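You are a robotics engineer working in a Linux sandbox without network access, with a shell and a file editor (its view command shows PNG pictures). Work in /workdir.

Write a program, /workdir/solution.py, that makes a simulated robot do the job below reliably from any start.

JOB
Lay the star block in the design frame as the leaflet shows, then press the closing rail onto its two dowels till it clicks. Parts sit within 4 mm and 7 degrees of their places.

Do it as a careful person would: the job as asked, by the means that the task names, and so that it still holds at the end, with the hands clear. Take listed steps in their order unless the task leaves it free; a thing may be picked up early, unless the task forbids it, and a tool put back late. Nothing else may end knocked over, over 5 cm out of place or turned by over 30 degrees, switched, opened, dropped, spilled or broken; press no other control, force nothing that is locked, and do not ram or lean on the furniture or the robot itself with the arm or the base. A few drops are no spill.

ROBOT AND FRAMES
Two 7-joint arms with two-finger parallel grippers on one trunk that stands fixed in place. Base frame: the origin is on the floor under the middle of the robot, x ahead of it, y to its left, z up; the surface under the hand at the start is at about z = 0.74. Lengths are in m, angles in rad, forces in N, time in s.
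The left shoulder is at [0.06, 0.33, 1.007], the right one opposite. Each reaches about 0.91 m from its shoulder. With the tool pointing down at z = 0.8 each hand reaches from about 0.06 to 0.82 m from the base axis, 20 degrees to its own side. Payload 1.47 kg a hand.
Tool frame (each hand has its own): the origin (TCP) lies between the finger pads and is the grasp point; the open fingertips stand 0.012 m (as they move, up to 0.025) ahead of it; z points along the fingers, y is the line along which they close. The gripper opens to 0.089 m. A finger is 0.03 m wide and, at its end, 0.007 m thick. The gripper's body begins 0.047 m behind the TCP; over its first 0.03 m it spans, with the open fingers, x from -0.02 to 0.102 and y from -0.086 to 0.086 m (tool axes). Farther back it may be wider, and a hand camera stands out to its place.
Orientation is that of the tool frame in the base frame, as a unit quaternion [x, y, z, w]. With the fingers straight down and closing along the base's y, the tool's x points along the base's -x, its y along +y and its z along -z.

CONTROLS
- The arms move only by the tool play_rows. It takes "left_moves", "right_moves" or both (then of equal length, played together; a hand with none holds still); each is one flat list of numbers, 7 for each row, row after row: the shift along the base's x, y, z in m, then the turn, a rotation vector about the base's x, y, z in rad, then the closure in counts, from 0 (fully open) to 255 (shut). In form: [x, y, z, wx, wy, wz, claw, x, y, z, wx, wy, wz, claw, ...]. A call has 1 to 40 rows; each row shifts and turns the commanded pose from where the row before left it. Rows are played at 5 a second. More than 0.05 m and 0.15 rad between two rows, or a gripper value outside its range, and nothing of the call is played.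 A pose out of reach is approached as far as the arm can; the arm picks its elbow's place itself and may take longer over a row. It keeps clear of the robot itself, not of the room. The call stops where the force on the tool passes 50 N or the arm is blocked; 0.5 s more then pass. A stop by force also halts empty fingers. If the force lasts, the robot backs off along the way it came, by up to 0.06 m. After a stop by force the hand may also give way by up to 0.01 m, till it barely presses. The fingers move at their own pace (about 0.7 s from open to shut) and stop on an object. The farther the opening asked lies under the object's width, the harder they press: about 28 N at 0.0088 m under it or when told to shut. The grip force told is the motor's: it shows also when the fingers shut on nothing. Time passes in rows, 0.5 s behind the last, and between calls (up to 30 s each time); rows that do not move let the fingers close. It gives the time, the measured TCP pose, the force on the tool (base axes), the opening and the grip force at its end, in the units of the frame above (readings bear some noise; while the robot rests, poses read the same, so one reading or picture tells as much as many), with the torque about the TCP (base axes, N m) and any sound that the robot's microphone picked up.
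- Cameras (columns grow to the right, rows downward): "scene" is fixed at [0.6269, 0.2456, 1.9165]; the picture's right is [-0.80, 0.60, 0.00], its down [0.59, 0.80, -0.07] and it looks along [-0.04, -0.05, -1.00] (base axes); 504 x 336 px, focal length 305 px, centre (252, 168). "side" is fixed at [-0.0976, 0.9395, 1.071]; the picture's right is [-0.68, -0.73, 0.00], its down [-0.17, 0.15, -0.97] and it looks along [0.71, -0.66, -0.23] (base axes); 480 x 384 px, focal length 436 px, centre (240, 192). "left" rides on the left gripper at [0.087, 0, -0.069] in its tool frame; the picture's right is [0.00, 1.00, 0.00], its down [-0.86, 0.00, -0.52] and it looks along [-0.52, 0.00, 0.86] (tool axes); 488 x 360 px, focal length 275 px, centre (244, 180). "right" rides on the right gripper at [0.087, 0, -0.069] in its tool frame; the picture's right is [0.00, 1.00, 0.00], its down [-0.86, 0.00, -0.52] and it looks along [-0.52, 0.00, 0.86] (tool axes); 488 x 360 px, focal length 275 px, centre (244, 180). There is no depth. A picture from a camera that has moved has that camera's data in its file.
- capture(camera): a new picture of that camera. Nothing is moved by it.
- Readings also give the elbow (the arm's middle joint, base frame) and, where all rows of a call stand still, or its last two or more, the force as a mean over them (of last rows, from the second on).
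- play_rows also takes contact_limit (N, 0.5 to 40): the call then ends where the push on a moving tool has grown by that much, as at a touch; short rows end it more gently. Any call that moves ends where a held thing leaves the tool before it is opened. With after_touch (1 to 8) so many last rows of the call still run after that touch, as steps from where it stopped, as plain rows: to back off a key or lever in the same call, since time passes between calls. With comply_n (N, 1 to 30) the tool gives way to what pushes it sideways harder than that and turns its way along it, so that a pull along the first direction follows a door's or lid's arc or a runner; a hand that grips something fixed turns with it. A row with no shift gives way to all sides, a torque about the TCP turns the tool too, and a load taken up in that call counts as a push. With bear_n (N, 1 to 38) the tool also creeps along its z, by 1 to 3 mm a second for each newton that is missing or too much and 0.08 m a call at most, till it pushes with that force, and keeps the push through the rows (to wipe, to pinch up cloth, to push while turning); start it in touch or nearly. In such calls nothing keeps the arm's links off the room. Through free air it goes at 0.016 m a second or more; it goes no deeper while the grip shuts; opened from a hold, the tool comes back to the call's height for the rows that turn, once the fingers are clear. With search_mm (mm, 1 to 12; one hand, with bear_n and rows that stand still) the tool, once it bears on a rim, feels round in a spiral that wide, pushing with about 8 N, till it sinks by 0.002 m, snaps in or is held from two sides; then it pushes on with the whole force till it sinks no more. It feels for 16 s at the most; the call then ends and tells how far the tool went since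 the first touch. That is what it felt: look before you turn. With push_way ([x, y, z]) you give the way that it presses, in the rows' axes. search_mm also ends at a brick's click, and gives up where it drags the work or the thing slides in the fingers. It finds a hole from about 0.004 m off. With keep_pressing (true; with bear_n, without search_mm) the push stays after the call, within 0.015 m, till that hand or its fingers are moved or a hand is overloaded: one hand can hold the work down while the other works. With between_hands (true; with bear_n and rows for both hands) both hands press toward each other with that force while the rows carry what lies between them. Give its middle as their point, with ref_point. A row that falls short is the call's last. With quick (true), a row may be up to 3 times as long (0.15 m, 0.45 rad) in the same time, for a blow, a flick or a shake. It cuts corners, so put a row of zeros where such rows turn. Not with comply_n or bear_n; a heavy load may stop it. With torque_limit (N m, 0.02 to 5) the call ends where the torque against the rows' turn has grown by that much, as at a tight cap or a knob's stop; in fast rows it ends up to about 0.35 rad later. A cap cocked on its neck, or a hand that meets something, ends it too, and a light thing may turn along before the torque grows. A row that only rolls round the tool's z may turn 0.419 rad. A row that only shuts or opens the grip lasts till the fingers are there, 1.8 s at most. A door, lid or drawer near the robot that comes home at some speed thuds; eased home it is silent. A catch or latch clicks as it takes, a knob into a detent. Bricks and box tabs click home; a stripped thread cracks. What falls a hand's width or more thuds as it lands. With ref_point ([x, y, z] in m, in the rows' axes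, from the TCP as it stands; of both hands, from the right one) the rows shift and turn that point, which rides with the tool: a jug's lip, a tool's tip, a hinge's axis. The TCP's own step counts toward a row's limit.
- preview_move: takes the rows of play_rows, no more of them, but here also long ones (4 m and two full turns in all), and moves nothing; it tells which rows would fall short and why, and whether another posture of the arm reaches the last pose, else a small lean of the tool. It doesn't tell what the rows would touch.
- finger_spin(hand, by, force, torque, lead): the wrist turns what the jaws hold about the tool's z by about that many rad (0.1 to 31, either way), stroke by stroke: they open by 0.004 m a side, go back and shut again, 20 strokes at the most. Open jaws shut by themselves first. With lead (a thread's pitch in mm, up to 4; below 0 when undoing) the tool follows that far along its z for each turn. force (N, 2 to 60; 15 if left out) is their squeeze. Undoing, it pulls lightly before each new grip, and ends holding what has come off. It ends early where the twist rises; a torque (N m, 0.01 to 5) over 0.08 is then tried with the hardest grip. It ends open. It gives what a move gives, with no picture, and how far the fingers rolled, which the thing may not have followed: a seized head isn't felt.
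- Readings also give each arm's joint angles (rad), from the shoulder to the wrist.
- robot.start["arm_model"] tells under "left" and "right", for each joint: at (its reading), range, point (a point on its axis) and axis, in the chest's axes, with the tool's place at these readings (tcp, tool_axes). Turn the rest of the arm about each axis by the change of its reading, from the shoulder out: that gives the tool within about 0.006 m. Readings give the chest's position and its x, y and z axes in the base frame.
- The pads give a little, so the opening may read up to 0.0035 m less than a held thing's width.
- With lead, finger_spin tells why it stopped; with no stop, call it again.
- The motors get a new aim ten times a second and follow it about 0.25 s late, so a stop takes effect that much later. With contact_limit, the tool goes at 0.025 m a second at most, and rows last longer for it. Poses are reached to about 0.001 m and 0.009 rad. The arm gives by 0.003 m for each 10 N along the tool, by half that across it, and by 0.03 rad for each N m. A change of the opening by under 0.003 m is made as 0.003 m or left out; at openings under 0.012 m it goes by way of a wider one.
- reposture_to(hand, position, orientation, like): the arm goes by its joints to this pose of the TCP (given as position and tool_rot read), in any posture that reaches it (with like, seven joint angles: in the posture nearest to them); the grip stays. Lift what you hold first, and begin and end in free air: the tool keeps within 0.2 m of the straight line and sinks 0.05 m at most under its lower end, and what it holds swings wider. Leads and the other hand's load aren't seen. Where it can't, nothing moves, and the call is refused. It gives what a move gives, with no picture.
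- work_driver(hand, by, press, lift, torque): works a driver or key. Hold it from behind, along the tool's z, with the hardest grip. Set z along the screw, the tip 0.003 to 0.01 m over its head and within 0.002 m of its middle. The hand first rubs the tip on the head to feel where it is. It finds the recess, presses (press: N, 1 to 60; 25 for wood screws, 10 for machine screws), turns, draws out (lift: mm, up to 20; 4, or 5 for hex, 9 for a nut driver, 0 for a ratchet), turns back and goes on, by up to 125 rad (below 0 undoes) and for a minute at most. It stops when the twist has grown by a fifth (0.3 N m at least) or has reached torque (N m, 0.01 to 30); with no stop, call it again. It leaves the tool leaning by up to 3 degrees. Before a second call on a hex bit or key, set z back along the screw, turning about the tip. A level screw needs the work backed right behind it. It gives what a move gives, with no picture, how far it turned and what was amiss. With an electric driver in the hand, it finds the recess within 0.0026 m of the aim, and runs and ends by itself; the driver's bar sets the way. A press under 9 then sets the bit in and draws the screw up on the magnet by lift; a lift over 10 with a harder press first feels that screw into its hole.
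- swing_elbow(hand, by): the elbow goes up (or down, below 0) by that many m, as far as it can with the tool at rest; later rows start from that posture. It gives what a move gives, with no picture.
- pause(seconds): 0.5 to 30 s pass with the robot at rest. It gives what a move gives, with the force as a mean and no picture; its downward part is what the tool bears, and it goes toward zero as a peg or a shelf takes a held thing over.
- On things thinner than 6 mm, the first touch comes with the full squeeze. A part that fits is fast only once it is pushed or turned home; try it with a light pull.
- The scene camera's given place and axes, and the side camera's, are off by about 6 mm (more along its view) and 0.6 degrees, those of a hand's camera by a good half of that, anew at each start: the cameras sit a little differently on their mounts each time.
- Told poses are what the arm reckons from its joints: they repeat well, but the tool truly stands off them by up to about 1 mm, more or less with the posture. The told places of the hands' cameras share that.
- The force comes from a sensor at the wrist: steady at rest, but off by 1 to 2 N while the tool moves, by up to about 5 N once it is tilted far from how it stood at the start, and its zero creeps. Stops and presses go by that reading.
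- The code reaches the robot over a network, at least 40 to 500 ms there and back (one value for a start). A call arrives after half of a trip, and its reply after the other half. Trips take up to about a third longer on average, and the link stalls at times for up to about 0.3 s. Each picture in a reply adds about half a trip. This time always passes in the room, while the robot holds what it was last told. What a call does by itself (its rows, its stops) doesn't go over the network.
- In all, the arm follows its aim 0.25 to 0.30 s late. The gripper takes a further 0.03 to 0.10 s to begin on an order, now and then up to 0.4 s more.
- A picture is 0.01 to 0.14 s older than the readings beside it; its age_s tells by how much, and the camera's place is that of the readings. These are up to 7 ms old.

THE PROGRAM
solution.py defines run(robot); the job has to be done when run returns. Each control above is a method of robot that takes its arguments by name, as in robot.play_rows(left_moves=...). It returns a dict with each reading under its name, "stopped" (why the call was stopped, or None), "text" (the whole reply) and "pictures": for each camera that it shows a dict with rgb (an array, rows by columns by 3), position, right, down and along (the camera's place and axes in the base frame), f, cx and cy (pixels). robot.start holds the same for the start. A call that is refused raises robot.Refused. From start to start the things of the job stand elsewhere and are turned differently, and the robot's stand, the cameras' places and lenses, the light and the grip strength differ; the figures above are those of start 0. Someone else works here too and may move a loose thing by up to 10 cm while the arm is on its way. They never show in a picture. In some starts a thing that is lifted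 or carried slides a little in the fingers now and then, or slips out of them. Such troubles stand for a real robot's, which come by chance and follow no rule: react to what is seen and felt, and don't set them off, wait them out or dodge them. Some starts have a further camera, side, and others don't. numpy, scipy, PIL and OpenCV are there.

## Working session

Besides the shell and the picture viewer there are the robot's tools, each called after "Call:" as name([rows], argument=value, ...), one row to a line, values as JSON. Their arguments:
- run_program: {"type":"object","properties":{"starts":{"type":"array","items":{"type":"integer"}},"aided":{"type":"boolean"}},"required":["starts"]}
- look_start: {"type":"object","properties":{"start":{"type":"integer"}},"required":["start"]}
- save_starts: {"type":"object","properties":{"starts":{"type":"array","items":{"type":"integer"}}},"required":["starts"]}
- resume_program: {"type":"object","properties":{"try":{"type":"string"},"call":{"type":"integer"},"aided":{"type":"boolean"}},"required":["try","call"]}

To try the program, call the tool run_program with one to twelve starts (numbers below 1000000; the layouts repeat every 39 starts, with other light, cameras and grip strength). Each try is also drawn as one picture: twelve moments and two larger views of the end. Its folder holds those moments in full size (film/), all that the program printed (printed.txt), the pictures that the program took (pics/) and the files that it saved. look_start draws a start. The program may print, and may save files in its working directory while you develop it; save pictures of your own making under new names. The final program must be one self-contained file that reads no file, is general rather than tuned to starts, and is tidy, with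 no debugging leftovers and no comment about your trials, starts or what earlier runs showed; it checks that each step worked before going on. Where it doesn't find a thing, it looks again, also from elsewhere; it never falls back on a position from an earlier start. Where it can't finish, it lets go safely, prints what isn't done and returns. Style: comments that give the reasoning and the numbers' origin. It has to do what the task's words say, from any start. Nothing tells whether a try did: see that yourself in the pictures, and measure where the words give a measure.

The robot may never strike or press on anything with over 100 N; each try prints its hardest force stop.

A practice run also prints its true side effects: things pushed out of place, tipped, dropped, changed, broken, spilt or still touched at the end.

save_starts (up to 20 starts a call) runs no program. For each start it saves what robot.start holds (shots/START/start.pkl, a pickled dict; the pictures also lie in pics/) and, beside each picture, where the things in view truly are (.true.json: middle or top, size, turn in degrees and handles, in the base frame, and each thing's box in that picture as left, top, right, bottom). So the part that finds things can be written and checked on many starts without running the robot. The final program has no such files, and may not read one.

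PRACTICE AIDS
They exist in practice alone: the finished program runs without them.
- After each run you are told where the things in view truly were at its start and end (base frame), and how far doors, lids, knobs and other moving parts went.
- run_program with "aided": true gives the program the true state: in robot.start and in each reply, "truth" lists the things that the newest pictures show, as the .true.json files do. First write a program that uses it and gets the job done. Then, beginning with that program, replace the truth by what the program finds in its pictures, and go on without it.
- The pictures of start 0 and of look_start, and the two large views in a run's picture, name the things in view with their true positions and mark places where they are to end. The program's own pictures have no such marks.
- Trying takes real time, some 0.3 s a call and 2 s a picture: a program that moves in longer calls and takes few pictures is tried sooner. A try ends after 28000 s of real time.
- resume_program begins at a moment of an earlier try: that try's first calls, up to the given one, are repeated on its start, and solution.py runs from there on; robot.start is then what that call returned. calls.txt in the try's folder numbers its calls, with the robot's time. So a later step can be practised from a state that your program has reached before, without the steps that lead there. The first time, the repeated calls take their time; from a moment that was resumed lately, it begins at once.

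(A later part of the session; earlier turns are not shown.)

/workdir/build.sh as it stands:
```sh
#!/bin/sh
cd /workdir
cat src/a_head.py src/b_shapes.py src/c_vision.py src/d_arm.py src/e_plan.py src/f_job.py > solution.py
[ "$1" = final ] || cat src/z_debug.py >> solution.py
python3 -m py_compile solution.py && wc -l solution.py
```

```bash
cd /workdir && cat src/c_vision.py src/z_debug.py; cat lg.sh sb.sh ev.py
```

```text
# ---------------------------------------------------------------- pictures

def ramp(x, zero, one):
    return np.clip((x - zero) / (one - zero), 0, 1)


def band(x, low, high, soft):
    return ramp(x, low - soft, low + soft) * ramp(x, high + soft, high - soft)


# Likeness (0 to 1) of a pixel to each material, from its warmth (log R/B),
# greenness (log G over the mean of R and B) and log brightness, all taken
# relative to the table top, which cancels the camera's cast and exposure.
# The limits lie midway between materials; white is nearest to the grey felt.
COLOURS = {
    "blue": lambda w, g, b: ramp(w, -0.39, -0.52),
    "yellow": lambda w, g, b: ramp(w, 0.40, 0.65) * ramp(g, 0.04, 0.14),
    "red": lambda w, g, b: ramp(g, -0.085, -0.15),
    "white": lambda w, g, b: (ramp(w + 0.1 * b, -0.35, -0.30) * ramp(w, -0.07, -0.15)
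                              * band(g, -0.08, 0.0, 0.02) * ramp(b, -1.0, -0.8)),
    "rail": lambda w, g, b: band(w, 0.075, 0.55, 0.04) * band(g, -0.03, 0.12, 0.015),
    "frame": lambda w, g, b: ramp(w, 0.0, 0.08) * band(g, -0.12, -0.025, 0.015) * ramp(b, -0.2, -0.35),
    "table": lambda w, g, b: band(w, -0.08, 0.07, 0.02) * band(g, -0.035, 0.035, 0.01) * ramp(b, -0.6, -0.4),
}
WOOD = "rail"   # the knobs and dowels are of the rail's wood


def fingertip(opening):
    """The tips ride on 55 mm links: 25 mm ahead of the TCP at 18 mm opening, 12 mm at full."""
    return np.sqrt(0.055 ** 2 - (opening / 2 - 0.009) ** 2) - 0.030


def finger_prisms(opening):
    """Each finger's end, its thicker root and its linkage, in the tool frame."""
    prisms = []
    for side in (1, -1):
        for back, thick, half in ((0, 7 * MM, 15 * MM), (19 * MM, 12 * MM, 16 * MM), (48 * MM, 26 * MM, 19 * MM)):
            y0, y1 = sorted((side * opening / 2, side * (opening / 2 + thick)))
            prisms.append(Prism(rect(-half, half, y0, y1), -0.07, fingertip(opening) - back))
    return prisms


class View:
    """One picture of a hand camera, with the camera's and the tool's pose."""

    def __init__(self, picture, tool, mount, opening, table_colour):
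        self.rgb = picture["rgb"].astype(np.float32)
        self.f = picture["f"]
        self.centre = np.array([picture["cx"], picture["cy"]]) - 0.5   # in array indices
        u, _, vt = np.linalg.svd(np.array([picture[k] for k in ("right", "down", "along")]).T)
        self.told = Pose(picture["position"], u @ vt)
        self.tool, self.camera = tool, self.told * mount
        self.clear = np.ones(self.rgb.shape[:2], np.float32)   # 0 on the fingers
        for prism in finger_prisms(opening):
            hull = cv2.convexHull(self.project(self.tool(prism.corners)).round().astype(np.int32))
            cv2.fillConvexPoly(self.clear, hull, 0)
        self.clear = cv2.erode(self.clear, np.ones((9, 9)))
        log = np.log(cv2.GaussianBlur(self.rgb, (0, 0), 0.8) + 4)
        tone = np.dstack([log[..., 0] - log[..., 2], log[..., 1] - log[..., ::2].mean(2), log.mean(2)])
        self.table_colour = self.find_table_colour(tone, table_colour)
        self.tone = tone - self.table_colour
        self.maps = {}

    def find_table_colour(self, tone, known):
        """At first the commonest colour of the picture's brighter half; later only what is close to that."""
        pixels = tone[::3, ::3][self.clear[::3, ::3] > 0]
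        if known is None:
            pixels = pixels[pixels[:, 2] > np.median(pixels[:, 2])]
            known = max(pixels[::40], key=lambda p: (np.abs(pixels[:, :2] - p[:2]) < [0.03, 0.015]).all(1).sum())
        for _ in range(2):
            like = pixels[(np.abs(pixels - known) < [0.05, 0.025, 0.6]).all(1)]
            if len(like) > 600:
                known = np.r_[np.median(like[:, :2], 0), np.percentile(like[:, 2], 60)]
        return known

    def project(self, points):
        q = (points - self.camera.p) @ self.camera.R
        return self.centre + self.f * q[..., :2] / np.maximum(q[..., 2:], 1e-3)

    def pixels_per_metre(self, point):
        return self.f / np.linalg.norm(point - self.camera.p)

    @staticmethod
    def sample(image, uv):
        """An image's values at pixels; 0 outside it."""
        values = cv2.remap(image, uv.reshape(len(uv), -1, 2).astype(np.float32), None, cv2.INTER_LINEAR)
        return values.reshape(uv.shape[:-1] + image.shape[2:])

    def colour(self, kind, uv):
        """From +1 (of that colour) to -1 (not); 0 on the fingers and outside the picture."""
        if kind not in self.maps:
            likeness = COLOURS[kind](*self.tone.transpose(2, 0, 1))
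            self.maps[kind] = ((2 * likeness - 1) * self.clear).astype(np.float32)
        return self.sample(self.maps[kind], uv)

    def sees(self, points, others=()):
        """Which points are in the picture and not behind the fingers or the (shape, pose) others."""
        uv = self.project(points)
        seen = ((uv > 3) & (uv < np.array(self.rgb.shape[1::-1]) - 4)).all(1)
        seen[seen] = self.clear[tuple(uv[seen].round().astype(int).T[::-1])] > 0
        for shape, pose in others:
            back = pose.inv()
            seen[seen] = ~shape.hides(back(points[seen]), back(self.camera.p), 0.6 * MM)
        return seen

    def likeness(self, kind, points, others=()):
        """The mean likeness (0 to 1) to a colour of those points that show."""
        points = points[self.sees(points, others)]
        return 0.5 + self.colour(kind, self.project(points)).mean() / 2 if len(points) else 0.0


# ---------------------------------------------------------------- fitting shapes to edges

class Edges:
    """The samples of a shape that show in a view, and searches across them.

    For a search by colour these are the samples on the outline, otherwise all.
    A side face under 2.5 px wide blurs its two edges into one, which counts less.
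    """

    def __init__(self, view, shape, pose, others, outline):
        eye = pose.inv()(view.camera.p)
        sight = eye - shape.points
        side = (sight * shape.normals).sum(1) / (sight ** 2).sum(1) * np.abs(shape.rise) * view.f
        if outline:
            chosen = np.where(side > 0, shape.rise > 0, shape.rise < 0)
        else:
            chosen = (shape.rise <= 0) | (side > 2.5)
        thin = (side > 0.6) & (side <= 2.5) & (not outline)
        chosen &= view.sees(pose(shape.points), others)
        chosen[chosen] = ~shape.hides(shape.points[chosen], eye, -0.3 * MM)
        self.view, self.weights = view, np.where(thin, 0.15, 1.0)[chosen]
        self.points = (shape.points + np.outer(thin * shape.rise / 2, UP))[chosen]
        self.on_body, self.on_top, self.line = shape.on_body[chosen], shape.rise[chosen] < 0, shape.rise[chosen] == 0
        self.uv = view.project(pose(self.points))
        self.along = view.project(pose(self.points + 1.2 * MM * shape.directions[chosen])) - self.uv
        # An anticlockwise outline runs clockwise in the picture, so this points outward.
        self.across = self.along[:, ::-1] * [-1, 1] / (np.linalg.norm(self.along, axis=1)[:, None] + 1e-9)

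    def strips(self, half):
        """Offsets of up to half px across each sample, and the pixels of a strip along them."""
        steps = np.arange(-int(2 * half), int(2 * half) + 1) / 2
        return steps, (self.uv[:, None, None] + self.across[:, None, None] * steps[:, None, None]
                       + self.along[:, None, None] * np.linspace(-1, 1, 5)[:, None])

    def colour_ends(self, kind, reach):
        """Offsets that leave the most of the colour inside; prints on the cloth don't upset this."""
        steps, grid = self.strips(reach)
        own, wood = self.view.colour(kind, grid).mean(2), self.view.colour(WOOD, grid).mean(2)
        profile = np.where(self.on_body[:, None], np.maximum(own, 0.35 * wood - 0.65), wood)
        inside = np.cumsum(profile, 1) - 0.1 * np.abs(steps)
        return steps[inside.argmax(1)] + 0.25, np.ones(len(inside), bool)

    def contrast_peaks(self, reach):
        """Offsets of the nearest strong step, or dark line, and whether there is one."""
        steps, grid = self.strips(reach + 3)
        profile = self.view.sample(self.view.rgb, grid).mean(2)
        score = np.pad(np.linalg.norm(profile[:, 4:] - profile[:, :-4], axis=2), ((0, 0), (2, 2)))
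        # A top face ends where its own colour is left, not at a neighbour's edge across a dark gap.
        unlike = np.linalg.norm(profile[self.on_top] - profile[self.on_top, :4].mean(1, keepdims=True), axis=2)
        score[self.on_top, 2:-2] = unlike[:, 4:] - unlike[:, :-4]
        light = profile[self.line].sum(2)
        score[self.line] = np.pad(np.minimum(light[:, 6:], light[:, :-6]) - light[:, 3:-3], ((0, 0), (3, 3)))
        peak = (score >= np.roll(score, 1, 1)) & (score > np.roll(score, -1, 1)) & (np.abs(steps) <= reach)
        best = (score * peak * np.exp(-0.5 * (steps / reach) ** 2)).argmax(1).clip(1, len(steps) - 2)
        k = np.arange(len(best))
        a, b, c = score[k, best - 1], score[k, best], score[k, best + 1]
        # The parabola through three scores places the peak; 9 grey levels stand above the grain.
        return steps[best] + 0.25 * (a - c) / np.minimum(a - 2 * b + c, -1e-6), peak[k, best] & (b > 9)

    def add_button(self, pose, offsets, found):
        """The button's middle, where it shows within 4 mm, counts as two strong samples. It settles the tilt."""
        places = np.mgrid[-4:4.1:0.2, -4:4.1:0.2].reshape(2, -1).T * MM
        holes, wood = (self.view.sample(self.view.tone, self.view.project(
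            pose(at_height(places, KNOB_TOP)[:, None] + at_height(marks, 0))))[..., 2]
            for marks in (BUTTON_HOLES, BUTTON_RING))
        darker = wood.min(1) - holes.mean(1)
        middle, seen = pose(KNOB_TOP * UP), pose(np.r_[places[darker.argmax()], KNOB_TOP])
        self.points, self.across = np.r_[self.points, [KNOB_TOP * UP] * 2], np.r_[self.across, np.eye(2)]
        self.uv, self.weights = np.r_[self.uv, [self.view.project(middle)] * 2], np.r_[self.weights, 10, 10]
        return np.r_[offsets, self.view.project(seen) - self.uv[-1]], np.r_[found, [darker.max() > 0.12] * 2]

    def errors(self, points, offsets):
        """Distances (px) of points from the edges at these offsets, and their gradients by the points."""
        view = self.view
        q = (points - view.camera.p) @ view.camera.R
        slope = np.c_[self.across, -(self.across * q[:, :2]).sum(1) / q[:, 2]] * view.f / q[:, 2:]
        return ((view.project(points) - self.uv) * self.across).sum(1) - offsets, slope @ view.camera.R.T


class Fit:
    """A thing's pose in a picture, and how well the picture bears it out (each 0 to 1).

    share: how much of its top face shows; colour: of that face; support: edges that
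    agree; outline: where its colour ends as it should; mark: its knob, or the rail's end.
    """

    def __init__(self, view, kind, pose, others):
        shape = SHAPES[kind]
        self.view, self.kind, self.pose = view, kind, pose
        edges, rim = (Edges(view, shape, pose, others, outline) for outline in (False, True))
        self.points = edges.points
        self.share = view.sees(pose(shape.face), others).mean()
        self.colour = view.likeness(kind, pose(shape.face), [(shape, pose.shifted(-MM * pose.R[:, 2])), *others])
        self.support = self.outline = self.mark = 0.0
        if len(edges.points) >= 8:
            offsets, found = edges.contrast_peaks(2.0)
            self.support = np.average(found * np.exp(-0.5 * (offsets / 0.8) ** 2), weights=edges.weights)
        if shape is not FRAME and rim.on_body.sum() >= 8:
            agree = np.abs(rim.colour_ends(kind, 7.0)[0]) < 1.8 + 0.6 * MM * view.pixels_per_metre(pose.p)
            self.outline = agree.mean()
            ends = np.abs(rim.points[:, 0]) > RAIL_HALF - MM
            self.mark = (agree[ends].sum() / max(ends.sum(), 4) if shape is RAIL else
                         view.likeness(WOOD, pose(at_height(disc(3 * MM), KNOB_TOP)), others))
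        self.score = self.support + self.outline


def fit(view, kind, guess, spread, others=(), reach=8 * MM, axes=np.eye(3)):
    """Moves a shape from a guess, up to about reach off, until its edges lie on the picture's.

    spread says how far it may well lie from the guess: three shifts (mm) and
    three turns (degrees) along the axes. Colour draws it near, contrast places it.
    """
    shape, pose = SHAPES[kind], guess
    stiffness = np.kron(np.eye(2), axes.T) / (np.array(spread) * np.repeat([MM, DEG], 3))[:, None]
    stiffness = stiffness.T @ stiffness
    stages = [(reach * share, kind != "frame") for share in (1, 1, 0.8, 0.6, 0.4)]
    for stage_reach, by_colour in stages + [(MM, False), (0.0, False)]:
        edges = Edges(view, shape, pose, others, by_colour)
        if len(edges.points) < 8:
            continue
        pixels = max(3.0 if by_colour else 2.0, stage_reach * view.pixels_per_metre(pose.p))
        offsets, found = edges.colour_ends(kind, pixels) if by_colour else edges.contrast_peaks(pixels)
        if KNOB in shape.prisms:
            offsets, found = edges.add_button(pose, offsets, found)
        scale = 0.3 * pixels   # errors beyond this count less and less
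        for _ in range(3):
            points, pivot = pose(edges.points), pose(shape.pivot)
            errors, slope = edges.errors(points, offsets)
            weights = found * edges.weights / (1 + (errors / scale) ** 2) / (1.5 * scale) ** 2
            J = np.c_[slope, np.cross(points - pivot, slope)]
            off = np.r_[pivot - guess(shape.pivot), rotvec(pose.R @ guess.R.T)]
            step = -np.linalg.solve(J.T @ (J * weights[:, None]) + stiffness, J.T @ (weights * errors) + stiffness @ off)
            R = rot(step[3:]) @ pose.R
            pose = Pose(pivot + step[:3] - R @ shape.pivot, R)
    return Fit(view, kind, pose, others)


def best_fit(view, kind, guesses, *details, **options):
    """Tries guesses in turn until the picture bears one out well."""
    fits = []
    for guess in guesses:
        fits.append(fit(view, kind, guess, *details, **options))
        if fits[-1].support > 0.8 and (kind == "frame" or fits[-1].outline > 0.8):
            break
    return max(fits, key=lambda f: f.score)


def ring(radius):
    """No offset, then six level offsets all round."""
    return np.r_[np.zeros((1, 3)), at_height(disc(radius, sides=6), 0)]


def fit_frame(view, guess, others=()):
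    guesses = [guess.shifted(d) for d in ring(5 * MM)]
    return best_fit(view, "frame", guesses, (4, 4, 4, 0.4, 0.4, 2), others, 3 * MM)


def fit_loose(view, kind, guess, others=()):
    """A loose thing lies flat, or leans on a board's edge; then one corner of a triangle is like another."""
    if kind == "rail":   # its roll hardly shows, and the closing pads undo what there is of it
        return fit(view, kind, guess, (30, 30, 4, 0.1, 3, 30), others, axes=guess.R)
    guesses = [guess] + [Pose(guess.p, rot(turn) @ guess.R) for turn in ring(15 * DEG)[1:]]
    if SHAPES[kind] is TRIANGLE:
        guesses += [guess * flat(0, 0, 0, turn) for turn in (135 * DEG, -135 * DEG)]
    return best_fit(view, kind, guesses, (30, 30, 4, 10, 10, 30), others)


def fit_held(view, kind, guess):
    """The flat pads fix a held thing across them, but it may slide and turn between them."""
    across, upright = view.tool.R[:, 1], guess.R[:, 2]
    axes = np.c_[unit(np.cross(across, upright)), across, upright]
    pivot = SHAPES[kind].pivot
    turns = [rot(axes @ turn * 18 * DEG) @ guess.R for turn in ([0, 0, 0], [0, 0, 1], [0, 0, -1], [0, 1, 0], [0, -1, 0])]
    guesses = [Pose(guess(pivot) - R @ pivot, R) for R in turns]
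    spread = (5, 0.5, 1.5, 0.5, 3, 0.5) if kind == "rail" else (3, 0.5, 2, 1, 6, 8)
    return best_fit(view, kind, guesses[:1] if kind == "rail" else guesses, spread, reach=6 * MM, axes=axes)


def camera_mount(fits):
    """The camera's true pose on its told one: that under which all views agree on the frame.

    Gives it with the frame's pose and the worst disagreement that is left.
    """
    def errors(x):
        mount, frame, gaps = Pose(x[:3], rot(x[3:6])), flat(*x[6:]), []
        for f in fits:
            points = f.points[np.linspace(0, len(f.points) - 1, 20).astype(int)]
            seen = f.view.told * mount * f.view.camera.inv() * f.pose
            gaps += list((seen(points) - frame(points)).ravel() / (3 * MM))
        # The mount is off by about 4 mm and 0.4 degrees, and the table's height is given.
        return np.r_[gaps, x[:3] / (4 * MM), x[3:6] / (0.4 * DEG), (x[8] - FLOOR_Z) / (1.5 * MM)]

    first = fits[0].pose
    result = least_squares(errors, np.r_[np.zeros(6), first.p, first.yaw], x_scale=MM)
    return Pose(result.x[:3], rot(result.x[3:6])), flat(*result.x[6:]), 3 * MM * np.abs(result.fun[:-7]).max()


# ---------------------------------------------------------------- searching the table

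PIXEL = 2 * MM   # of the top-down maps


def square_grid(half):
    steps = np.arange(-int(half / PIXEL), int(half / PIXEL) + 1) * PIXEL
    return np.dstack(np.meshgrid(steps, steps, indexing="ij"))


def matches(view, kind, middle, half, template, radius, yaws):
    """Lays a colour's map on the level plane through middle and gives the best places in it.

    template(points) gives where the colour is and where it is not, about a place.
    """
    xy = square_grid(half) + middle[:2]
    image = view.colour(kind, view.project(at_height(xy.reshape(-1, 2), middle[2])).reshape(xy.shape)) / 2
    if image.clip(0).sum() < 25:
        return []
    scores = []
    for yaw in yaws:
        inside, around = template(square_grid(radius) @ rot_z(yaw)[:2, :2])
        kernel = (inside / inside.sum() - around / around.sum()).astype(np.float32)
        scores.append(cv2.filter2D(image, -1, kernel))
    best, which = np.max(scores, 0), np.argmax(scores, 0)
    peaks = np.argwhere((best > 0.3) & (best == cv2.dilate(best, np.ones((21, 21)))))
    peaks = sorted(map(tuple, peaks), key=lambda ij: -best[ij])
    return [flat(*xy[ij], middle[2], yaws[which[ij]]) for ij in peaks]


def plausible(found):
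    """Outline, colour and, on a patch, the wooden knob must all be there: the quilt has none."""
    lies = found.pose.tilt < 50 * DEG and -0.01 < found.pose.p[2] - TABLE_Z < 0.045
    pure = found.colour > (0.9 if found.kind == "rail" else 0.75)   # a board's rim is of the same wood
    return lies and pure and found.share > 0.55 and found.score > 1.4 and found.mark > 0.35


def find_things(view, kind, middle, half, frame, others=()):
    """All things of a kind that lie within half (m) of middle in this view, the clearest first."""
    shape = SHAPES[kind]

    def template(points):
        out = beyond(shape.outline, points)
        return ramp(out, 0, -2 * MM), band(out, 3 * MM, 9 * MM, MM)

    def resting(top):
        """The pose under a top face; over the frame, the same sight line ends higher."""
        sight = top.p - view.camera.p
        higher = top.shifted(sight / sight[2] * FLOOR_HEIGHT)
        return (higher if np.abs(frame.inv()(higher.p)[:2]).max() < OUTER else top).raised(-shape.top)

    level = np.r_[middle[:2], TABLE_Z + BOARD_THICK / 2 + shape.top]
    yaws = np.arange(0, 360 / shape.symmetry, 3 if shape is RAIL else 10) * DEG
    places = [place for place in map(resting, matches(view, kind, level, half, template, shape.radius + 0.012, yaws))
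              if view.likeness(kind, place(shape.face)) > 0.55 and view.sees(place(shape.face), others).mean() > 0.5]
    fits = [fit_loose(view, kind, place, others) for place in places[:8]]
    things = []
    for found in sorted(filter(plausible, fits), key=lambda f: -f.score - f.colour):
        if all(np.linalg.norm(found.pose.p - t.pose.p) > 0.6 * shape.radius for t in things):
            things.append(found)
    return things


def find_frame(view, middle, half, known, contents):
    """The frame is a brown ring; the side with the two pale dowels is the open one.

    Once it is known, it is taken to face about as before, since contents(pose) may hide its marks.
    """
    def template(points):
        out = np.abs(points).max(-1)
        return band(out, INNER, OUTER, MM), band(out, 0.08, 0.09, MM) + band(out, 0.124, 0.134, MM)

    top = np.r_[middle[:2], FLOOR_Z + WALL_HEIGHT / 2]
    for place in matches(view, "frame", top, half, template, 0.19, np.arange(0, 90, 2) * DEG)[:1]:
        guess = flat(*place.p[:2], FLOOR_Z, place.yaw)
        turns = SQUARE.turns(guess) if known is None else [SQUARE.turned_like(guess, known)]
        fits = [fit_frame(view, turn, contents(turn)) for turn in turns]
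        return max(fits, key=lambda f: f.support + 0.1 * view.likeness(WOOD, f.pose(DOWEL_TOPS)))
    return None


def find_leaflet(views, frame):
    """The leaflet's footprint behind the frame: white paper rises from its foot, and
    at its sides some view shows bare table just outside it, but none just inside."""
    def foot(inset):
        return at_height(np.c_[np.full(20, inset), np.linspace(-0.19, 0.19, 20)], 0)

    def sides(inset):
        return np.array([[x, s * (LEAFLET_HALF - inset), 0] for x in np.linspace(0.01, 0.12, 12) for s in (1, -1)])

    def shown(kind, points):
        return np.array([view.colour(kind, view.project(places[:, None] + points)) for view in views])

    step = 7 * MM
    places, best = frame(at_height(np.mgrid[0.08:0.36:step, -0.15:0.15:step].reshape(2, -1).T, -FLOOR_HEIGHT)), []
    for yaw in frame.yaw + np.arange(-24, 25, 3) * DEG:
        turn = rot_z(yaw).T
        score = sum(sign * (shown("white", foot(sign * step) @ turn).sum((0, 2))
                            - shown("table", sides(sign * step) @ turn).max(0).sum(1)) for sign in (1, -1))
        best.append((score.max(), flat(*places[score.argmax()], yaw)))
    return max(best, key=lambda pair: pair[0])[1]


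# ---------------------------------------------------------------- development only
import pickle, time, traceback
np.set_printoptions(suppress=True, precision=1, linewidth=200)
_log = open("log.txt", "w"); _views = []; _T = {"t": 0, "truth": []}
def L(*a): print("%6.1f" % _T["t"], *a, file=_log, flush=True)
def PS(P): return "%s y%.1f t%.1f" % (P.p * 1e3, P.yaw / DEG, P.tilt / DEG)
Fit.__repr__ = lambda s: "%s %s sup %.2f out %.2f col %.2f mark %.2f share %.2f n %d" % (s.kind, PS(s.pose), s.support, s.outline, s.colour, s.mark, s.share, len(s.points))
_listen = Arm.listen
def listen(self, r):
    _T["t"] = r.get("t", _T["t"])
    for l in r["text"].splitlines():
        if l.startswith("heard"): L("SOUND", l)
    if "truth" in r and r.get("pictures"): _T["truth"] = r["truth"]
    if r.get("pictures") and self.side in r["pictures"] and r is not self.robot.start:
        c = dict(r["pictures"][self.side]); c.update(side=self.side, tool=(self.pose.p, self.pose.R), opening=self.opening, mount=(self.mount.p, self.mount.R), table=self.table_colour, truth=r.get("truth"), t=_T["t"], load=self.load, held=(self.held.p, self.held.R) if self.load else None)
        _views.append(c); L("  look", len(_views) - 1, self.side)
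    return _listen(self, r)
Arm.listen = listen
def _wrap(owner, name, after=None, before=None):
    f = getattr(owner, name) if owner else globals()[name]
    def g(*a, **k):
        if before: before(*a, **k)
        r = f(*a, **k)
        if after: after(r, *a, **k)
        return r
    setattr(owner, name, g) if owner else globals().__setitem__(name, g)
_depth = [0]
def _quiet(name):
    f = globals()[name]
    def g(*a, **k):
        _depth[0] += 1
        try: r = f(*a, **k)
        finally: _depth[0] -= 1
        if not _depth[0] and r is not None and r != []: L("    ", name, r)
        return r
    globals()[name] = g
for n in ("fit", "fit_held", "fit_loose", "fit_frame", "find_things", "find_frame"): _quiet(n)
_wrap(Arm, "feel", lambda r, a, goal, *x: L("  feel", "free" if r else "TOUCH", (a.pose.p - goal.p) * 1e3, "F", a.force, "w %.1f" % (a.opening * 1e3)))
_wrap(Arm, "move", lambda r, a, goal: L("  move", a.side, PS(goal), "err", (a.pose.p - goal.p) * 1e3, "%.1f" % (np.linalg.norm(rotvec(a.pose.R @ goal.R.T)) / DEG), "w %.1f" % (a.opening * 1e3)))
_wrap(Job, "pick", before=lambda j, p: L("PICK", p.thing.kind, p.arm.side, "cost %.1f pitch %.0f twist %.0f>%.0f roll %.0f" % (p.cost, p.grasp.pick.tilt / DEG, p.arm.twist(p.grip) / DEG, p.arm.twist(p.drop) / DEG, p.grasp.roll / DEG), PS(p.thing.pose), "to", PS(p.goal)))
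_wrap(Job, "lay", before=lambda j, s: L("LAY", s, STEPS[s][0], "loose", "".join(t.kind[0] for t in j.loose)))
_wrap(Job, "check_laid", lambda r, j, v, fr, s: L("  CHECK", s, r, PS(STEPS[s][1].inv() * j.laid[s]) if r else ""))
_wrap(Job, "survey", lambda r, j: L("SURVEY frame", PS(j.frame), "leaflet", PS(j.leaflet), "".join(t.kind[0] for t in j.loose)))
_wrap(Job, "inspect", before=lambda j: L("INSPECT"))
_wrap(Job, "free_hands", before=lambda j: L("FREE"))
_wrap(Job, "press_rail", before=lambda j: L("PRESS"))
_wrap(None, "camera_mount", lambda r, fits: L("MOUNT", r[0].p * 1e3, rotvec(r[0].R) / DEG, PS(r[1]), "worst %.1f" % (r[2] * 1e3), len(fits)))
_wrap(Arm, "park", before=lambda a: a.pose.near(a.rest, 0.02, 0.2) or L("  park", a.side, "FLIPPED" if a.flipped() else "", np.array(a.joints)))
_wrap(Arm, "send", lambda r, a, rows, **k: r and "as much as" not in r and L("  STOP", r[:110], a.pose.p * 1e3))
_wrap(Arm, "set_opening", lambda r, a, o, now=False: now and o == 0 and L("  grip w %.1f" % (a.opening * 1e3), a.force))
_wrap(Job, "slide", lambda r, j, a, g: L("  slid", (g.inv() * a.pose * a.held).p * 1e3))
_wrap(Arm, "play", lambda r, a, rows, **k: L("  press F", a.force, a.pose.p * 1e3) if a.force[2] > 7 else None)
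_init = Setback.__init__
def _si(self, *a): _init(self, *a); L("SETBACK", *a)
Setback.__init__ = _si
_run = run
def run(robot):
    try: _run(robot)
    except Exception: traceback.print_exc(); traceback.print_exc(file=_log)
    finally:
        for c in _views: c["rgb"] = cv2.imencode(".png", c["rgb"])[1]
        pickle.dump(_views, open("views.pkl", "wb")); _log.flush(); print("t", _T["t"], "views", len(_views))
#!/bin/bash
# lg.sh run from to : compact log
awk -v a=$2 -v b=$3 '$1>=a && $1<=b' runs/$1/log.txt | grep -v "CHECK\|fit blue\|fit red\|fit white\|fit yel\|fit frame\|find_things \[[bwy]\|find_things \[red\|park" | sed 's/ out 0.00 col 0.00 mark 0.00//; s/  */ /g; s/ err \[[^]]*\] [0-9.]*//; s/ share [0-9.]* n [0-9]*//g' | cut -c1-${4:-130} | awk '/ look /{printf "[%s]",$3;next}{print}'
#!/bin/bash
# sb.sh run [before] : context of setbacks
grep -B${2:-5} SETBACK runs/$1/log.txt | grep -v find_things | cut -c1-${3:-135} | sed 's/ out 0.00 col 0.00 mark 0.00//; s/  */ /g'
# first CHECK after each placement, and last CHECK of each step
import sys,re,numpy as np
for run in sys.argv[1:]:
    first={};last={}
    for l in open(f'runs/{run}/log.txt'):
        m=re.search(r'CHECK (\d+) True \[([^\]]*)\] y(\S+)',l)
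        if m:
            v=np.r_[np.array(m[2].split(),float)[:2],float(m[3])];first.setdefault(int(m[1]),v);last[int(m[1])]=v
    for n,D in(('first',first),('last ',last)): print(run,n,' '.join('%d:%.1f,%.1f'%(k,*v[:2])+(',y%.0f'%v[2] if abs(v[2])>1.5 else '') for k,v in sorted(D.items())))
```

```bash
cd /workdir && ./build.sh
```

```text
1529 solution.py
```

Call:
run_program(starts=[0,30,5,16,17,18], aided=true)

```text
start 0: the program ran to its end; ended at 572 s after 336 calls; force stops 0; side effects: none; picture: runs/015_start0/film.png
truly, at the start (base frame, m): design frame middle [0.597, 0.209, 0.755], turned -92.0 degrees; yellow square patch middle [0.639, 0.514, 0.759], turned -86.0 degrees; blue square patch middle [0.453, 0.424, 0.751], turned -15.0 degrees; red triangle patch middle [0.428, 0.02, 0.752], turned 134.0 degrees; white triangle patch middle [0.558, -0.087, 0.759], turned -94.0 degrees; blue square patch middle [0.639, 0.612, 0.759], turned 90.0 degrees; red triangle patch middle [0.641, -0.091, 0.759], turned 2.0 degrees; white triangle patch middle [0.484, -0.231, 0.751], turned 126.0 degrees; blue square patch middle [0.347, 0.484, 0.751], turned 122.0 degrees; red triangle patch middle [0.639, -0.171, 0.759], turned -93.0 degrees; white triangle patch middle [0.645, -0.006, 0.759], turned 177.0 degrees; blue square patch middle [0.661, 0.411, 0.759], turned 43.0 degrees; red triangle patch middle [0.769, -0.17, 0.76], turned -153.0 degrees; white triangle patch middle [0.746, -0.018, 0.759], turned 139.0 degrees; closing rail middle [0.84, 0.54, 0.748], turned 111.0 degrees; star block triangle parts board middle [0.642, -0.09, 0.744], turned -91.0 degrees
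truly, at the end (base frame, m): design frame middle [0.598, 0.21, 0.755], turned -92.0 degrees; yellow square patch middle [0.599, 0.209, 0.771], turned -92.0 degrees; blue square patch middle [0.538, 0.275, 0.771], turned -1.0 degrees; red triangle patch middle [0.602, 0.272, 0.771], turned 88.0 degrees; white triangle patch middle [0.535, 0.211, 0.771], turned -2.0 degrees; blue square patch middle [0.663, 0.272, 0.77], turned 88.0 degrees; red triangle patch middle [0.661, 0.206, 0.771], turned -2.0 degrees; white triangle patch middle [0.663, 0.209, 0.771], turned 177.0 degrees; blue square patch middle [0.532, 0.148, 0.771], turned 178.0 degrees; red triangle patch middle [0.595, 0.146, 0.771], turned -92.0 degrees; white triangle patch middle [0.6, 0.275, 0.771], turned -92.0 degrees; blue square patch middle [0.659, 0.143, 0.77], turned -2.0 degrees; red triangle patch middle [0.537, 0.213, 0.771], turned 178.0 degrees; white triangle patch middle [0.598, 0.145, 0.771], turned 88.0 degrees; closing rail middle [0.492, 0.213, 0.767], turned -92.0 degrees; star block square parts board middle [0.639, 0.514, 0.744], turned -89.0 degrees
Done: the star block is laid and the rail has clicked home.
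t 572.0 views 114

start 30: the program ran to its end; ended at 588 s after 323 calls; force stops 0; side effects: none; picture: runs/015_start30/film.png
truly, at the start (base frame, m): design frame middle [0.572, 0.22, 0.755], turned -91.0 degrees; yellow square patch middle [0.586, 0.505, 0.759], turned -87.0 degrees; blue square patch middle [0.398, 0.485, 0.751], turned 57.0 degrees; red triangle patch middle [0.504, 0.014, 0.759], turned -99.0 degrees; white triangle patch middle [0.489, -0.067, 0.759], turned -104.0 degrees; blue square patch middle [0.657, 0.713, 0.751], turned -51.0 degrees; red triangle patch middle [0.57, -0.086, 0.759], turned -8.0 degrees; white triangle patch middle [0.475, -0.152, 0.759], turned 81.0 degrees; blue square patch middle [0.586, 0.588, 0.759], turned -86.0 degrees; red triangle patch middle [0.589, -0.207, 0.759], turned 61.0 degrees; white triangle patch middle [0.589, -0.002, 0.759], turned 167.0 degrees; blue square patch middle [0.547, 0.405, 0.759], turned -80.0 degrees; red triangle patch middle [0.678, -0.084, 0.759], turned 50.0 degrees; white triangle patch middle [0.351, 0.092, 0.752], turned 166.0 degrees; closing rail middle [0.821, 0.574, 0.748], turned 109.0 degrees; star block triangle parts board middle [0.571, -0.084, 0.744], turned -101.0 degrees
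truly, at the end (base frame, m): design frame middle [0.565, 0.219, 0.755], turned -91.0 degrees; yellow square patch middle [0.567, 0.219, 0.77], turned -91.0 degrees; blue square patch middle [0.505, 0.284, 0.77], turned -1.0 degrees; red triangle patch middle [0.564, 0.156, 0.771], turned -91.0 degrees; white triangle patch middle [0.502, 0.218, 0.771], turned 0.0 degrees; blue square patch middle [0.502, 0.156, 0.771], turned -91.0 degrees; red triangle patch middle [0.628, 0.217, 0.771], turned -1.0 degrees; white triangle patch middle [0.63, 0.22, 0.771], turned 179.0 degrees; blue square patch middle [0.628, 0.155, 0.77], turned -91.0 degrees; red triangle patch middle [0.505, 0.222, 0.771], turned -180.0 degrees; white triangle patch middle [0.566, 0.284, 0.771], turned -91.0 degrees; blue square patch middle [0.63, 0.282, 0.771], turned -91.0 degrees; red triangle patch middle [0.568, 0.281, 0.771], turned 89.0 degrees; white triangle patch middle [0.567, 0.154, 0.771], turned 89.0 degrees; closing rail middle [0.459, 0.221, 0.767], turned -91.0 degrees; star block square parts board middle [0.586, 0.505, 0.744], turned -90.0 degrees
Done: the star block is laid and the rail has clicked home.
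t 587.9 views 108

start 5: the program ran to its end; ended at 589 s after 340 calls; force stops 0; side effects: none; picture: runs/015_start5/film.png
truly, at the start (base frame, m): design frame middle [0.626, 0.055, 0.755], turned -93.0 degrees; yellow square patch middle [0.636, 0.355, 0.759], turned -87.0 degrees; blue square patch middle [0.521, 0.439, 0.759], turned 137.0 degrees; red triangle patch middle [0.562, -0.14, 0.759], turned -86.0 degrees; white triangle patch middle [0.565, -0.223, 0.759], turned -91.0 degrees; blue square patch middle [0.458, 0.238, 0.751], turned 152.0 degrees; red triangle patch middle [0.648, -0.223, 0.759], turned 5.0 degrees; white triangle patch middle [0.53, -0.324, 0.759], turned -129.0 degrees; blue square patch middle [0.544, 0.542, 0.751], turned -71.0 degrees; red triangle patch middle [0.431, -0.1, 0.752], turned -89.0 degrees; white triangle patch middle [0.648, -0.137, 0.759], turned 180.0 degrees; blue square patch middle [0.562, 0.243, 0.759], turned -29.0 degrees; red triangle patch middle [0.744, -0.269, 0.759], turned 74.0 degrees; white triangle patch middle [0.728, -0.135, 0.759], turned -85.0 degrees; closing rail middle [0.791, 0.328, 0.748], turned 84.0 degrees; star block square parts board middle [0.636, 0.355, 0.744], turned -90.0 degrees
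truly, at the end (base frame, m): design frame middle [0.626, 0.055, 0.755], turned -93.0 degrees; yellow square patch middle [0.626, 0.055, 0.77], turned -93.0 degrees; blue square patch middle [0.693, 0.115, 0.77], turned 87.0 degrees; red triangle patch middle [0.622, -0.008, 0.771], turned -93.0 degrees; white triangle patch middle [0.625, -0.011, 0.771], turned 87.0 degrees; blue square patch middle [0.568, 0.121, 0.771], turned 177.0 degrees; red triangle patch middle [0.565, 0.059, 0.771], turned 177.0 degrees; white triangle patch middle [0.63, 0.12, 0.771], turned -93.0 degrees; blue square patch middle [0.686, -0.013, 0.77], turned -93.0 degrees; red triangle patch middle [0.688, 0.05, 0.771], turned -3.0 degrees; white triangle patch middle [0.69, 0.053, 0.771], turned 177.0 degrees; blue square patch middle [0.561, -0.005, 0.771], turned -93.0 degrees; red triangle patch middle [0.631, 0.116, 0.771], turned 87.0 degrees; white triangle patch middle [0.562, 0.057, 0.771], turned -3.0 degrees; closing rail middle [0.52, 0.06, 0.767], turned -93.0 degrees; doll quilt middle [0.641, -0.482, 0.759], its own corners [[0.617, -0.524, 0.741], [0.552, -0.471, 0.741], [0.773, -0.482, 0.741], [0.725, -0.597, 0.741]], 26% lying open
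Looking again: the rail part has moved.
Done: the star block is laid and the rail has clicked home.
t 589.2 views 116

start 16: the program ran to its end; ended at 536 s after 322 calls; force stops 0; side effects: none; picture: runs/015_start16/film.png
truly, at the start (base frame, m): design frame middle [0.632, 0.218, 0.755], turned -90.0 degrees; yellow square patch middle [0.648, 0.506, 0.759], turned -85.0 degrees; blue square patch middle [0.562, 0.448, 0.759], turned -83.0 degrees; red triangle patch middle [0.379, 0.183, 0.752], turned 149.0 degrees; white triangle patch middle [0.538, 0.055, 0.759], turned 86.0 degrees; blue square patch middle [0.813, 0.56, 0.756], turned -37.0 degrees; red triangle patch middle [0.635, -0.066, 0.759], turned 3.0 degrees; white triangle patch middle [0.656, -0.204, 0.757], turned 68.0 degrees; blue square patch middle [0.427, 0.596, 0.751], turned 102.0 degrees; red triangle patch middle [0.412, -0.196, 0.752], turned 159.0 degrees; white triangle patch middle [0.637, 0.019, 0.759], turned 178.0 degrees; blue square patch middle [0.567, 0.687, 0.751], turned 140.0 degrees; red triangle patch middle [0.855, -0.072, 0.752], turned -96.0 degrees; white triangle patch middle [0.718, 0.019, 0.759], turned -87.0 degrees; closing rail middle [0.738, 0.51, 0.756], turned -88.0 degrees; star block triangle parts board middle [0.636, -0.065, 0.744], turned -90.0 degrees
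truly, at the end (base frame, m): design frame middle [0.632, 0.219, 0.755], turned -90.0 degrees; yellow square patch middle [0.634, 0.219, 0.771], turned -90.0 degrees; blue square patch middle [0.696, 0.283, 0.77], turned -89.0 degrees; red triangle patch middle [0.634, 0.281, 0.771], turned 91.0 degrees; white triangle patch middle [0.697, 0.221, 0.771], turned -180.0 degrees; blue square patch middle [0.57, 0.155, 0.771], turned -89.0 degrees; red triangle patch middle [0.696, 0.218, 0.771], turned 0.0 degrees; white triangle patch middle [0.633, 0.154, 0.771], turned 90.0 degrees; blue square patch middle [0.569, 0.283, 0.771], turned 91.0 degrees; red triangle patch middle [0.631, 0.157, 0.771], turned -90.0 degrees; white triangle patch middle [0.631, 0.285, 0.771], turned -90.0 degrees; blue square patch middle [0.696, 0.155, 0.771], turned 90.0 degrees; red triangle patch middle [0.571, 0.221, 0.771], turned 180.0 degrees; white triangle patch middle [0.569, 0.217, 0.771], turned 0.0 degrees; closing rail middle [0.526, 0.219, 0.767], turned -90.0 degrees; star block square parts board middle [0.648, 0.506, 0.744], turned -88.0 degrees
Looking again: stopped in row 10 (left hand): the held thing left the tool; the commanded pose is now the measured one.
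Done: the star block is laid and the rail has clicked home.
t 535.5 views 113

start 17: the program ran to its end; ended at 599 s after 304 calls; force stops 0; side effects: none; picture: runs/015_start17/film.png
truly, at the start (base frame, m): design frame middle [0.576, 0.17, 0.755], turned -90.0 degrees; yellow square patch middle [0.597, 0.485, 0.759], turned -87.0 degrees; blue square patch middle [0.76, 0.545, 0.756], turned 115.0 degrees; red triangle patch middle [0.483, -0.034, 0.759], turned -91.0 degrees; white triangle patch middle [0.479, -0.117, 0.759], turned -96.0 degrees; blue square patch middle [0.594, 0.599, 0.759], turned 125.0 degrees; red triangle patch middle [0.562, -0.124, 0.759], turned 0.0 degrees; white triangle patch middle [0.412, -0.264, 0.751], turned -148.0 degrees; blue square patch middle [0.497, 0.582, 0.759], turned -60.0 degrees; red triangle patch middle [0.557, -0.204, 0.759], turned -95.0 degrees; white triangle patch middle [0.569, -0.039, 0.759], turned 175.0 degrees; blue square patch middle [0.722, 0.45, 0.759], turned -158.0 degrees; red triangle patch middle [0.652, -0.25, 0.759], turned 139.0 degrees; white triangle patch middle [0.649, -0.043, 0.759], turned -90.0 degrees; closing rail middle [0.343, 0.361, 0.748], turned -73.0 degrees; star block triangle parts board middle [0.563, -0.123, 0.744], turned -93.0 degrees
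truly, at the end (base frame, m): design frame middle [0.576, 0.17, 0.755], turned -90.0 degrees; yellow square patch middle [0.578, 0.17, 0.77], turned -90.0 degrees; blue square patch middle [0.513, 0.106, 0.771], turned 90.0 degrees; red triangle patch middle [0.577, 0.107, 0.771], turned -89.0 degrees; white triangle patch middle [0.576, 0.236, 0.771], turned -90.0 degrees; blue square patch middle [0.64, 0.106, 0.77], turned 90.0 degrees; red triangle patch middle [0.639, 0.168, 0.771], turned 0.0 degrees; white triangle patch middle [0.579, 0.104, 0.771], turned 90.0 degrees; blue square patch middle [0.514, 0.234, 0.77], turned -90.0 degrees; red triangle patch middle [0.515, 0.172, 0.771], turned -180.0 degrees; white triangle patch middle [0.641, 0.172, 0.771], turned -179.0 degrees; blue square patch middle [0.639, 0.235, 0.77], turned 180.0 degrees; red triangle patch middle [0.578, 0.233, 0.771], turned 90.0 degrees; white triangle patch middle [0.513, 0.168, 0.771], turned 0.0 degrees; closing rail middle [0.47, 0.17, 0.767], turned -90.0 degrees; star block square parts board middle [0.597, 0.485, 0.744], turned -90.0 degrees
Done: the star block is laid and the rail has clicked home.
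t 598.6 views 105

start 18: the program ran to its end; ended at 598 s after 339 calls; force stops 0; side effects: none; picture: runs/015_start18/film.png
truly, at the start (base frame, m): design frame middle [0.603, 0.206, 0.755], turned -88.0 degrees; yellow square patch middle [0.625, 0.485, 0.759], turned -83.0 degrees; blue square patch middle [0.477, 0.597, 0.758], turned -36.0 degrees; red triangle patch middle [0.534, -0.011, 0.759], turned -80.0 degrees; white triangle patch middle [0.519, -0.103, 0.759], turned 39.0 degrees; blue square patch middle [0.474, 0.417, 0.756], turned 121.0 degrees; red triangle patch middle [0.629, -0.084, 0.759], turned 11.0 degrees; white triangle patch middle [0.742, -0.189, 0.759], turned 146.0 degrees; blue square patch middle [0.637, 0.637, 0.756], turned -175.0 degrees; red triangle patch middle [0.491, -0.225, 0.751], turned 152.0 degrees; white triangle patch middle [0.619, 0.001, 0.759], turned -174.0 degrees; blue square patch middle [0.827, 0.474, 0.751], turned -169.0 degrees; red triangle patch middle [0.871, -0.062, 0.752], turned 119.0 degrees; white triangle patch middle [0.698, 0.013, 0.759], turned -79.0 degrees; closing rail middle [0.715, 0.491, 0.756], turned -86.0 degrees; star block triangle parts board middle [0.63, -0.082, 0.744], turned -82.0 degrees
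truly, at the end (base frame, m): design frame middle [0.603, 0.206, 0.755], turned -88.0 degrees; yellow square patch middle [0.605, 0.206, 0.77], turned -88.0 degrees; blue square patch middle [0.67, 0.144, 0.77], turned -88.0 degrees; red triangle patch middle [0.605, 0.144, 0.771], turned -88.0 degrees; white triangle patch middle [0.669, 0.209, 0.771], turned -178.0 degrees; blue square patch middle [0.665, 0.272, 0.77], turned 92.0 degrees; red triangle patch middle [0.666, 0.206, 0.771], turned 2.0 degrees; white triangle patch middle [0.539, 0.202, 0.771], turned 2.0 degrees; blue square patch middle [0.54, 0.267, 0.771], turned -178.0 degrees; red triangle patch middle [0.603, 0.268, 0.771], turned 92.0 degrees; white triangle patch middle [0.609, 0.141, 0.771], turned 93.0 degrees; blue square patch middle [0.544, 0.139, 0.771], turned 92.0 degrees; red triangle patch middle [0.542, 0.205, 0.771], turned -178.0 degrees; white triangle patch middle [0.601, 0.271, 0.771], turned -88.0 degrees; closing rail middle [0.498, 0.202, 0.767], turned -88.0 degrees; star block square parts board middle [0.625, 0.485, 0.744], turned -86.0 degrees
Looking again: the white part has moved.
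Done: the star block is laid and the rail has clicked home.
t 597.9 views 112
```

```bash
cd /workdir && ls runs/015_start0 && cat runs/015_start0/printed.txt | head -5 && python3 ev.py 015_start{0,30,5,16,17,18} && for s in 5 16 18; do echo == $s; ./sb.sh 015_start$s 8; done
```

```text
calls.txt
film
film.png
log.txt
pics
printed.txt
solution.py
views.pkl
Done: the star block is laid and the rail has clicked home.
t 572.0 views 114
015_start0 first 0:-0.1,0.1 1:-0.1,-0.8 2:-0.7,-0.0 3:-0.1,0.2 4:-0.1,-0.1 5:-0.3,-0.4 6:0.3,-1.1 7:1.0,0.2 8:1.5,-0.3 9:1.5,-0.3 10:0.5,-0.2 11:-1.1,0.1 12:1.9,0.0 13:0.2,0.4
015_start0 last  0:-0.5,0.7 1:-0.3,-0.9 2:-0.3,-0.6 3:1.4,0.1 4:1.1,-0.1 5:-1.1,1.1 6:-0.2,-0.9 7:1.6,0.3 8:1.1,-0.4 9:1.4,0.2 10:0.1,-0.5 11:-0.2,0.3 12:1.8,-0.1 13:0.3,0.2
015_start30 first 0:0.1,0.8 1:-0.6,-0.2 2:-0.2,-0.2 3:0.3,0.2 4:0.5,-1.2 5:-0.3,0.0 6:-0.6,-0.7 7:1.0,1.0 8:1.7,-0.5 9:1.8,0.4 10:1.0,-0.4 11:-1.9,-0.4 12:1.4,-0.9 13:0.3,0.5
015_start30 last  0:-0.1,0.3 1:-0.2,0.2 2:-0.3,-0.3 3:1.1,0.7 4:0.9,-0.9 5:0.0,1.6 6:-0.5,-1.0 7:1.0,2.1 8:2.1,-0.2 9:2.4,0.5 10:1.3,-0.7 11:-2.0,-1.0 12:1.7,-0.7 13:-0.0,0.1
015_start5 first 0:-0.2,0.4 1:-0.3,-0.6 2:0.7,0.2 3:0.1,0.2 4:-0.3,-0.8 5:-0.0,-0.0 6:-0.7,-1.1 7:0.5,0.6 8:0.3,0.1 9:2.1,-0.1 10:1.1,0.5 11:-1.0,0.7 12:1.4,-0.1 13:-0.0,0.4
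015_start5 last  0:-0.4,0.4 1:-0.5,-0.6 2:0.6,-0.2 3:0.3,0.3 4:1.5,-0.8 5:-0.2,1.2 6:-1.1,-0.8 7:0.7,0.3 8:-0.1,-0.2 9:2.2,0.1 10:1.0,-0.2 11:-0.2,1.1 12:1.0,-0.2 13:-0.1,0.5
015_start16 first 0:-0.7,0.6 1:0.3,-0.2 2:-1.1,0.1 3:-0.2,0.3 4:0.3,-1.8 5:0.0,-0.3 6:-0.5,0.1 7:0.1,0.4 8:2.2,-0.1 9:0.7,0.2 10:0.9,-0.2 11:-1.3,-0.3 12:1.7,-0.3 13:-0.9,0.2
015_start16 last  0:0.1,0.3 1:0.0,-0.8 2:-0.3,0.2 3:1.7,0.1 4:0.0,-1.5 5:-0.4,0.1 6:-1.1,0.5 7:0.8,-0.2 8:1.9,-0.5 9:0.9,0.4 10:0.5,-0.8 11:-1.0,0.0 12:1.7,-0.5 13:-0.2,0.4
015_start17 first 0:0.0,0.7 1:-1.0,-0.2 2:-0.8,-0.2 3:0.3,-0.1 4:0.3,-0.8 5:-1.1,0.8 6:-0.7,-0.8 7:0.9,1.5 8:1.6,-0.1 9:0.4,0.6 10:0.9,-0.3 11:-0.5,-0.1 12:1.3,-0.7 13:-0.4,-0.8
015_start17 last  0:-0.4,0.8 1:0.1,-0.6 2:0.1,-0.5 3:0.2,-0.2 4:0.3,-0.6 5:-1.2,0.6 6:-1.0,-1.4 7:1.0,1.5 8:1.5,-0.1 9:0.7,0.8 10:0.4,-0.3 11:-0.8,-0.2 12:1.2,-1.0 13:0.1,0.5
015_start18 first 0:-0.6,0.5 1:-0.2,0.2 2:-1.2,0.1 3:0.2,-0.4 4:0.1,-1.2 5:-0.6,0.2 6:0.8,-0.9 7:-0.7,0.5 8:0.7,0.2 9:1.6,-0.1 10:1.3,-0.5 11:-1.2,-0.1 12:0.2,0.3 13:-0.5,0.0
015_start18 last  0:0.3,0.3 1:0.4,-0.2 2:-0.8,0.1 3:0.7,-0.7 4:0.3,-1.0 5:-0.6,1.9 6:0.1,-1.1 7:-0.1,0.5 8:1.8,0.1 9:2.2,-0.0 10:1.7,-0.8 11:-1.3,-0.2 12:0.3,0.1 13:0.1,0.1
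== 5
 505.9 look 103 left
 505.9 fit_loose rail [411.3 44.7 745.4] y87.1 t3.0 sup 0.68 out 0.56 col 1.00 mark 1.00 share 0.88 n 64
 507.4 move left [408.1 -16.8 811.6] y-92.9 t3.0 err [0.8 0.4 0.6] 0.6 w 36.1
 507.4 look 104 left
 507.4 fit_loose rail [410.5 41.2 750.6] y86.8 t7.0 sup 0.67 out 0.54 col 1.00 mark 1.00 share 0.92 n 66
 508.9 move left [407.4 -12.8 818.4] y-93.2 t7.0 err [-0.6 -0.4 -0.2] 0.3 w 36.1
 508.9 look 105 left
 508.9 fit_loose rail [409.9 39.2 755.6] y86.3 t11.5 sup 0.63 out 0.54 col 0.99 mark 1.00 share 0.89 n 64
 508.9 SETBACK the rail part has moved
== 16
 277.4 look 57 left
 277.4 fit_loose red [ 426.9 -188.5 740.3] y159.5 t0.8 sup 0.81 out 0.89 col 1.00 mark 1.00 share 0.89 n 99
 280.9 feel free [ 0.4 0.7 -0.3] F [-0.1 -0.1 0. ] w 28.8
 282.1 grip w 14.1 [ 0. -0.1 0. ]
 283.6 move left [ 427.6 -187.2 828.4] y-110.6 t4.9 err [-0.4 -0.3 -0. ] 0.3 w 14.1
 283.6 look 58 left
 283.6 fit_held red [ 426.5 -188.3 792.4] y159.3 t0.6 sup 0.72 out 0.90 col 1.00 mark 0.58 share 0.48 n 76
 286.4 STOP stopped in row 10 (left hand): the held thing left the tool; the commanded pose is now the measured one [554.3 48.1 828.
 286.4 SETBACK stopped in row 10 (left hand): the held thing left the tool; the commanded pose is now the measured one
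== 18
 239.2 look 44 left
 239.2 PICK white left cost 0.2 pitch 15 twist -25>38 roll 0 [629.4 15.1 750.7] y-173.5 t0.7 to [588.4 281.9 759.7] y-87.8 t0.0
 241.7 move left [624.4 23.1 817.3] y-53.4 t14.6 err [-0.2 -0.1 -0. ] 0.4 w 28.7
 241.7 look 45 left
 241.7 fit_loose white [601.9 20.8 751.4] y-155.0 t28.4 sup 0.12 out 0.12 col 0.00 mark 0.65 share 0.48 n 52
 241.7 SETBACK the white part has moved
```

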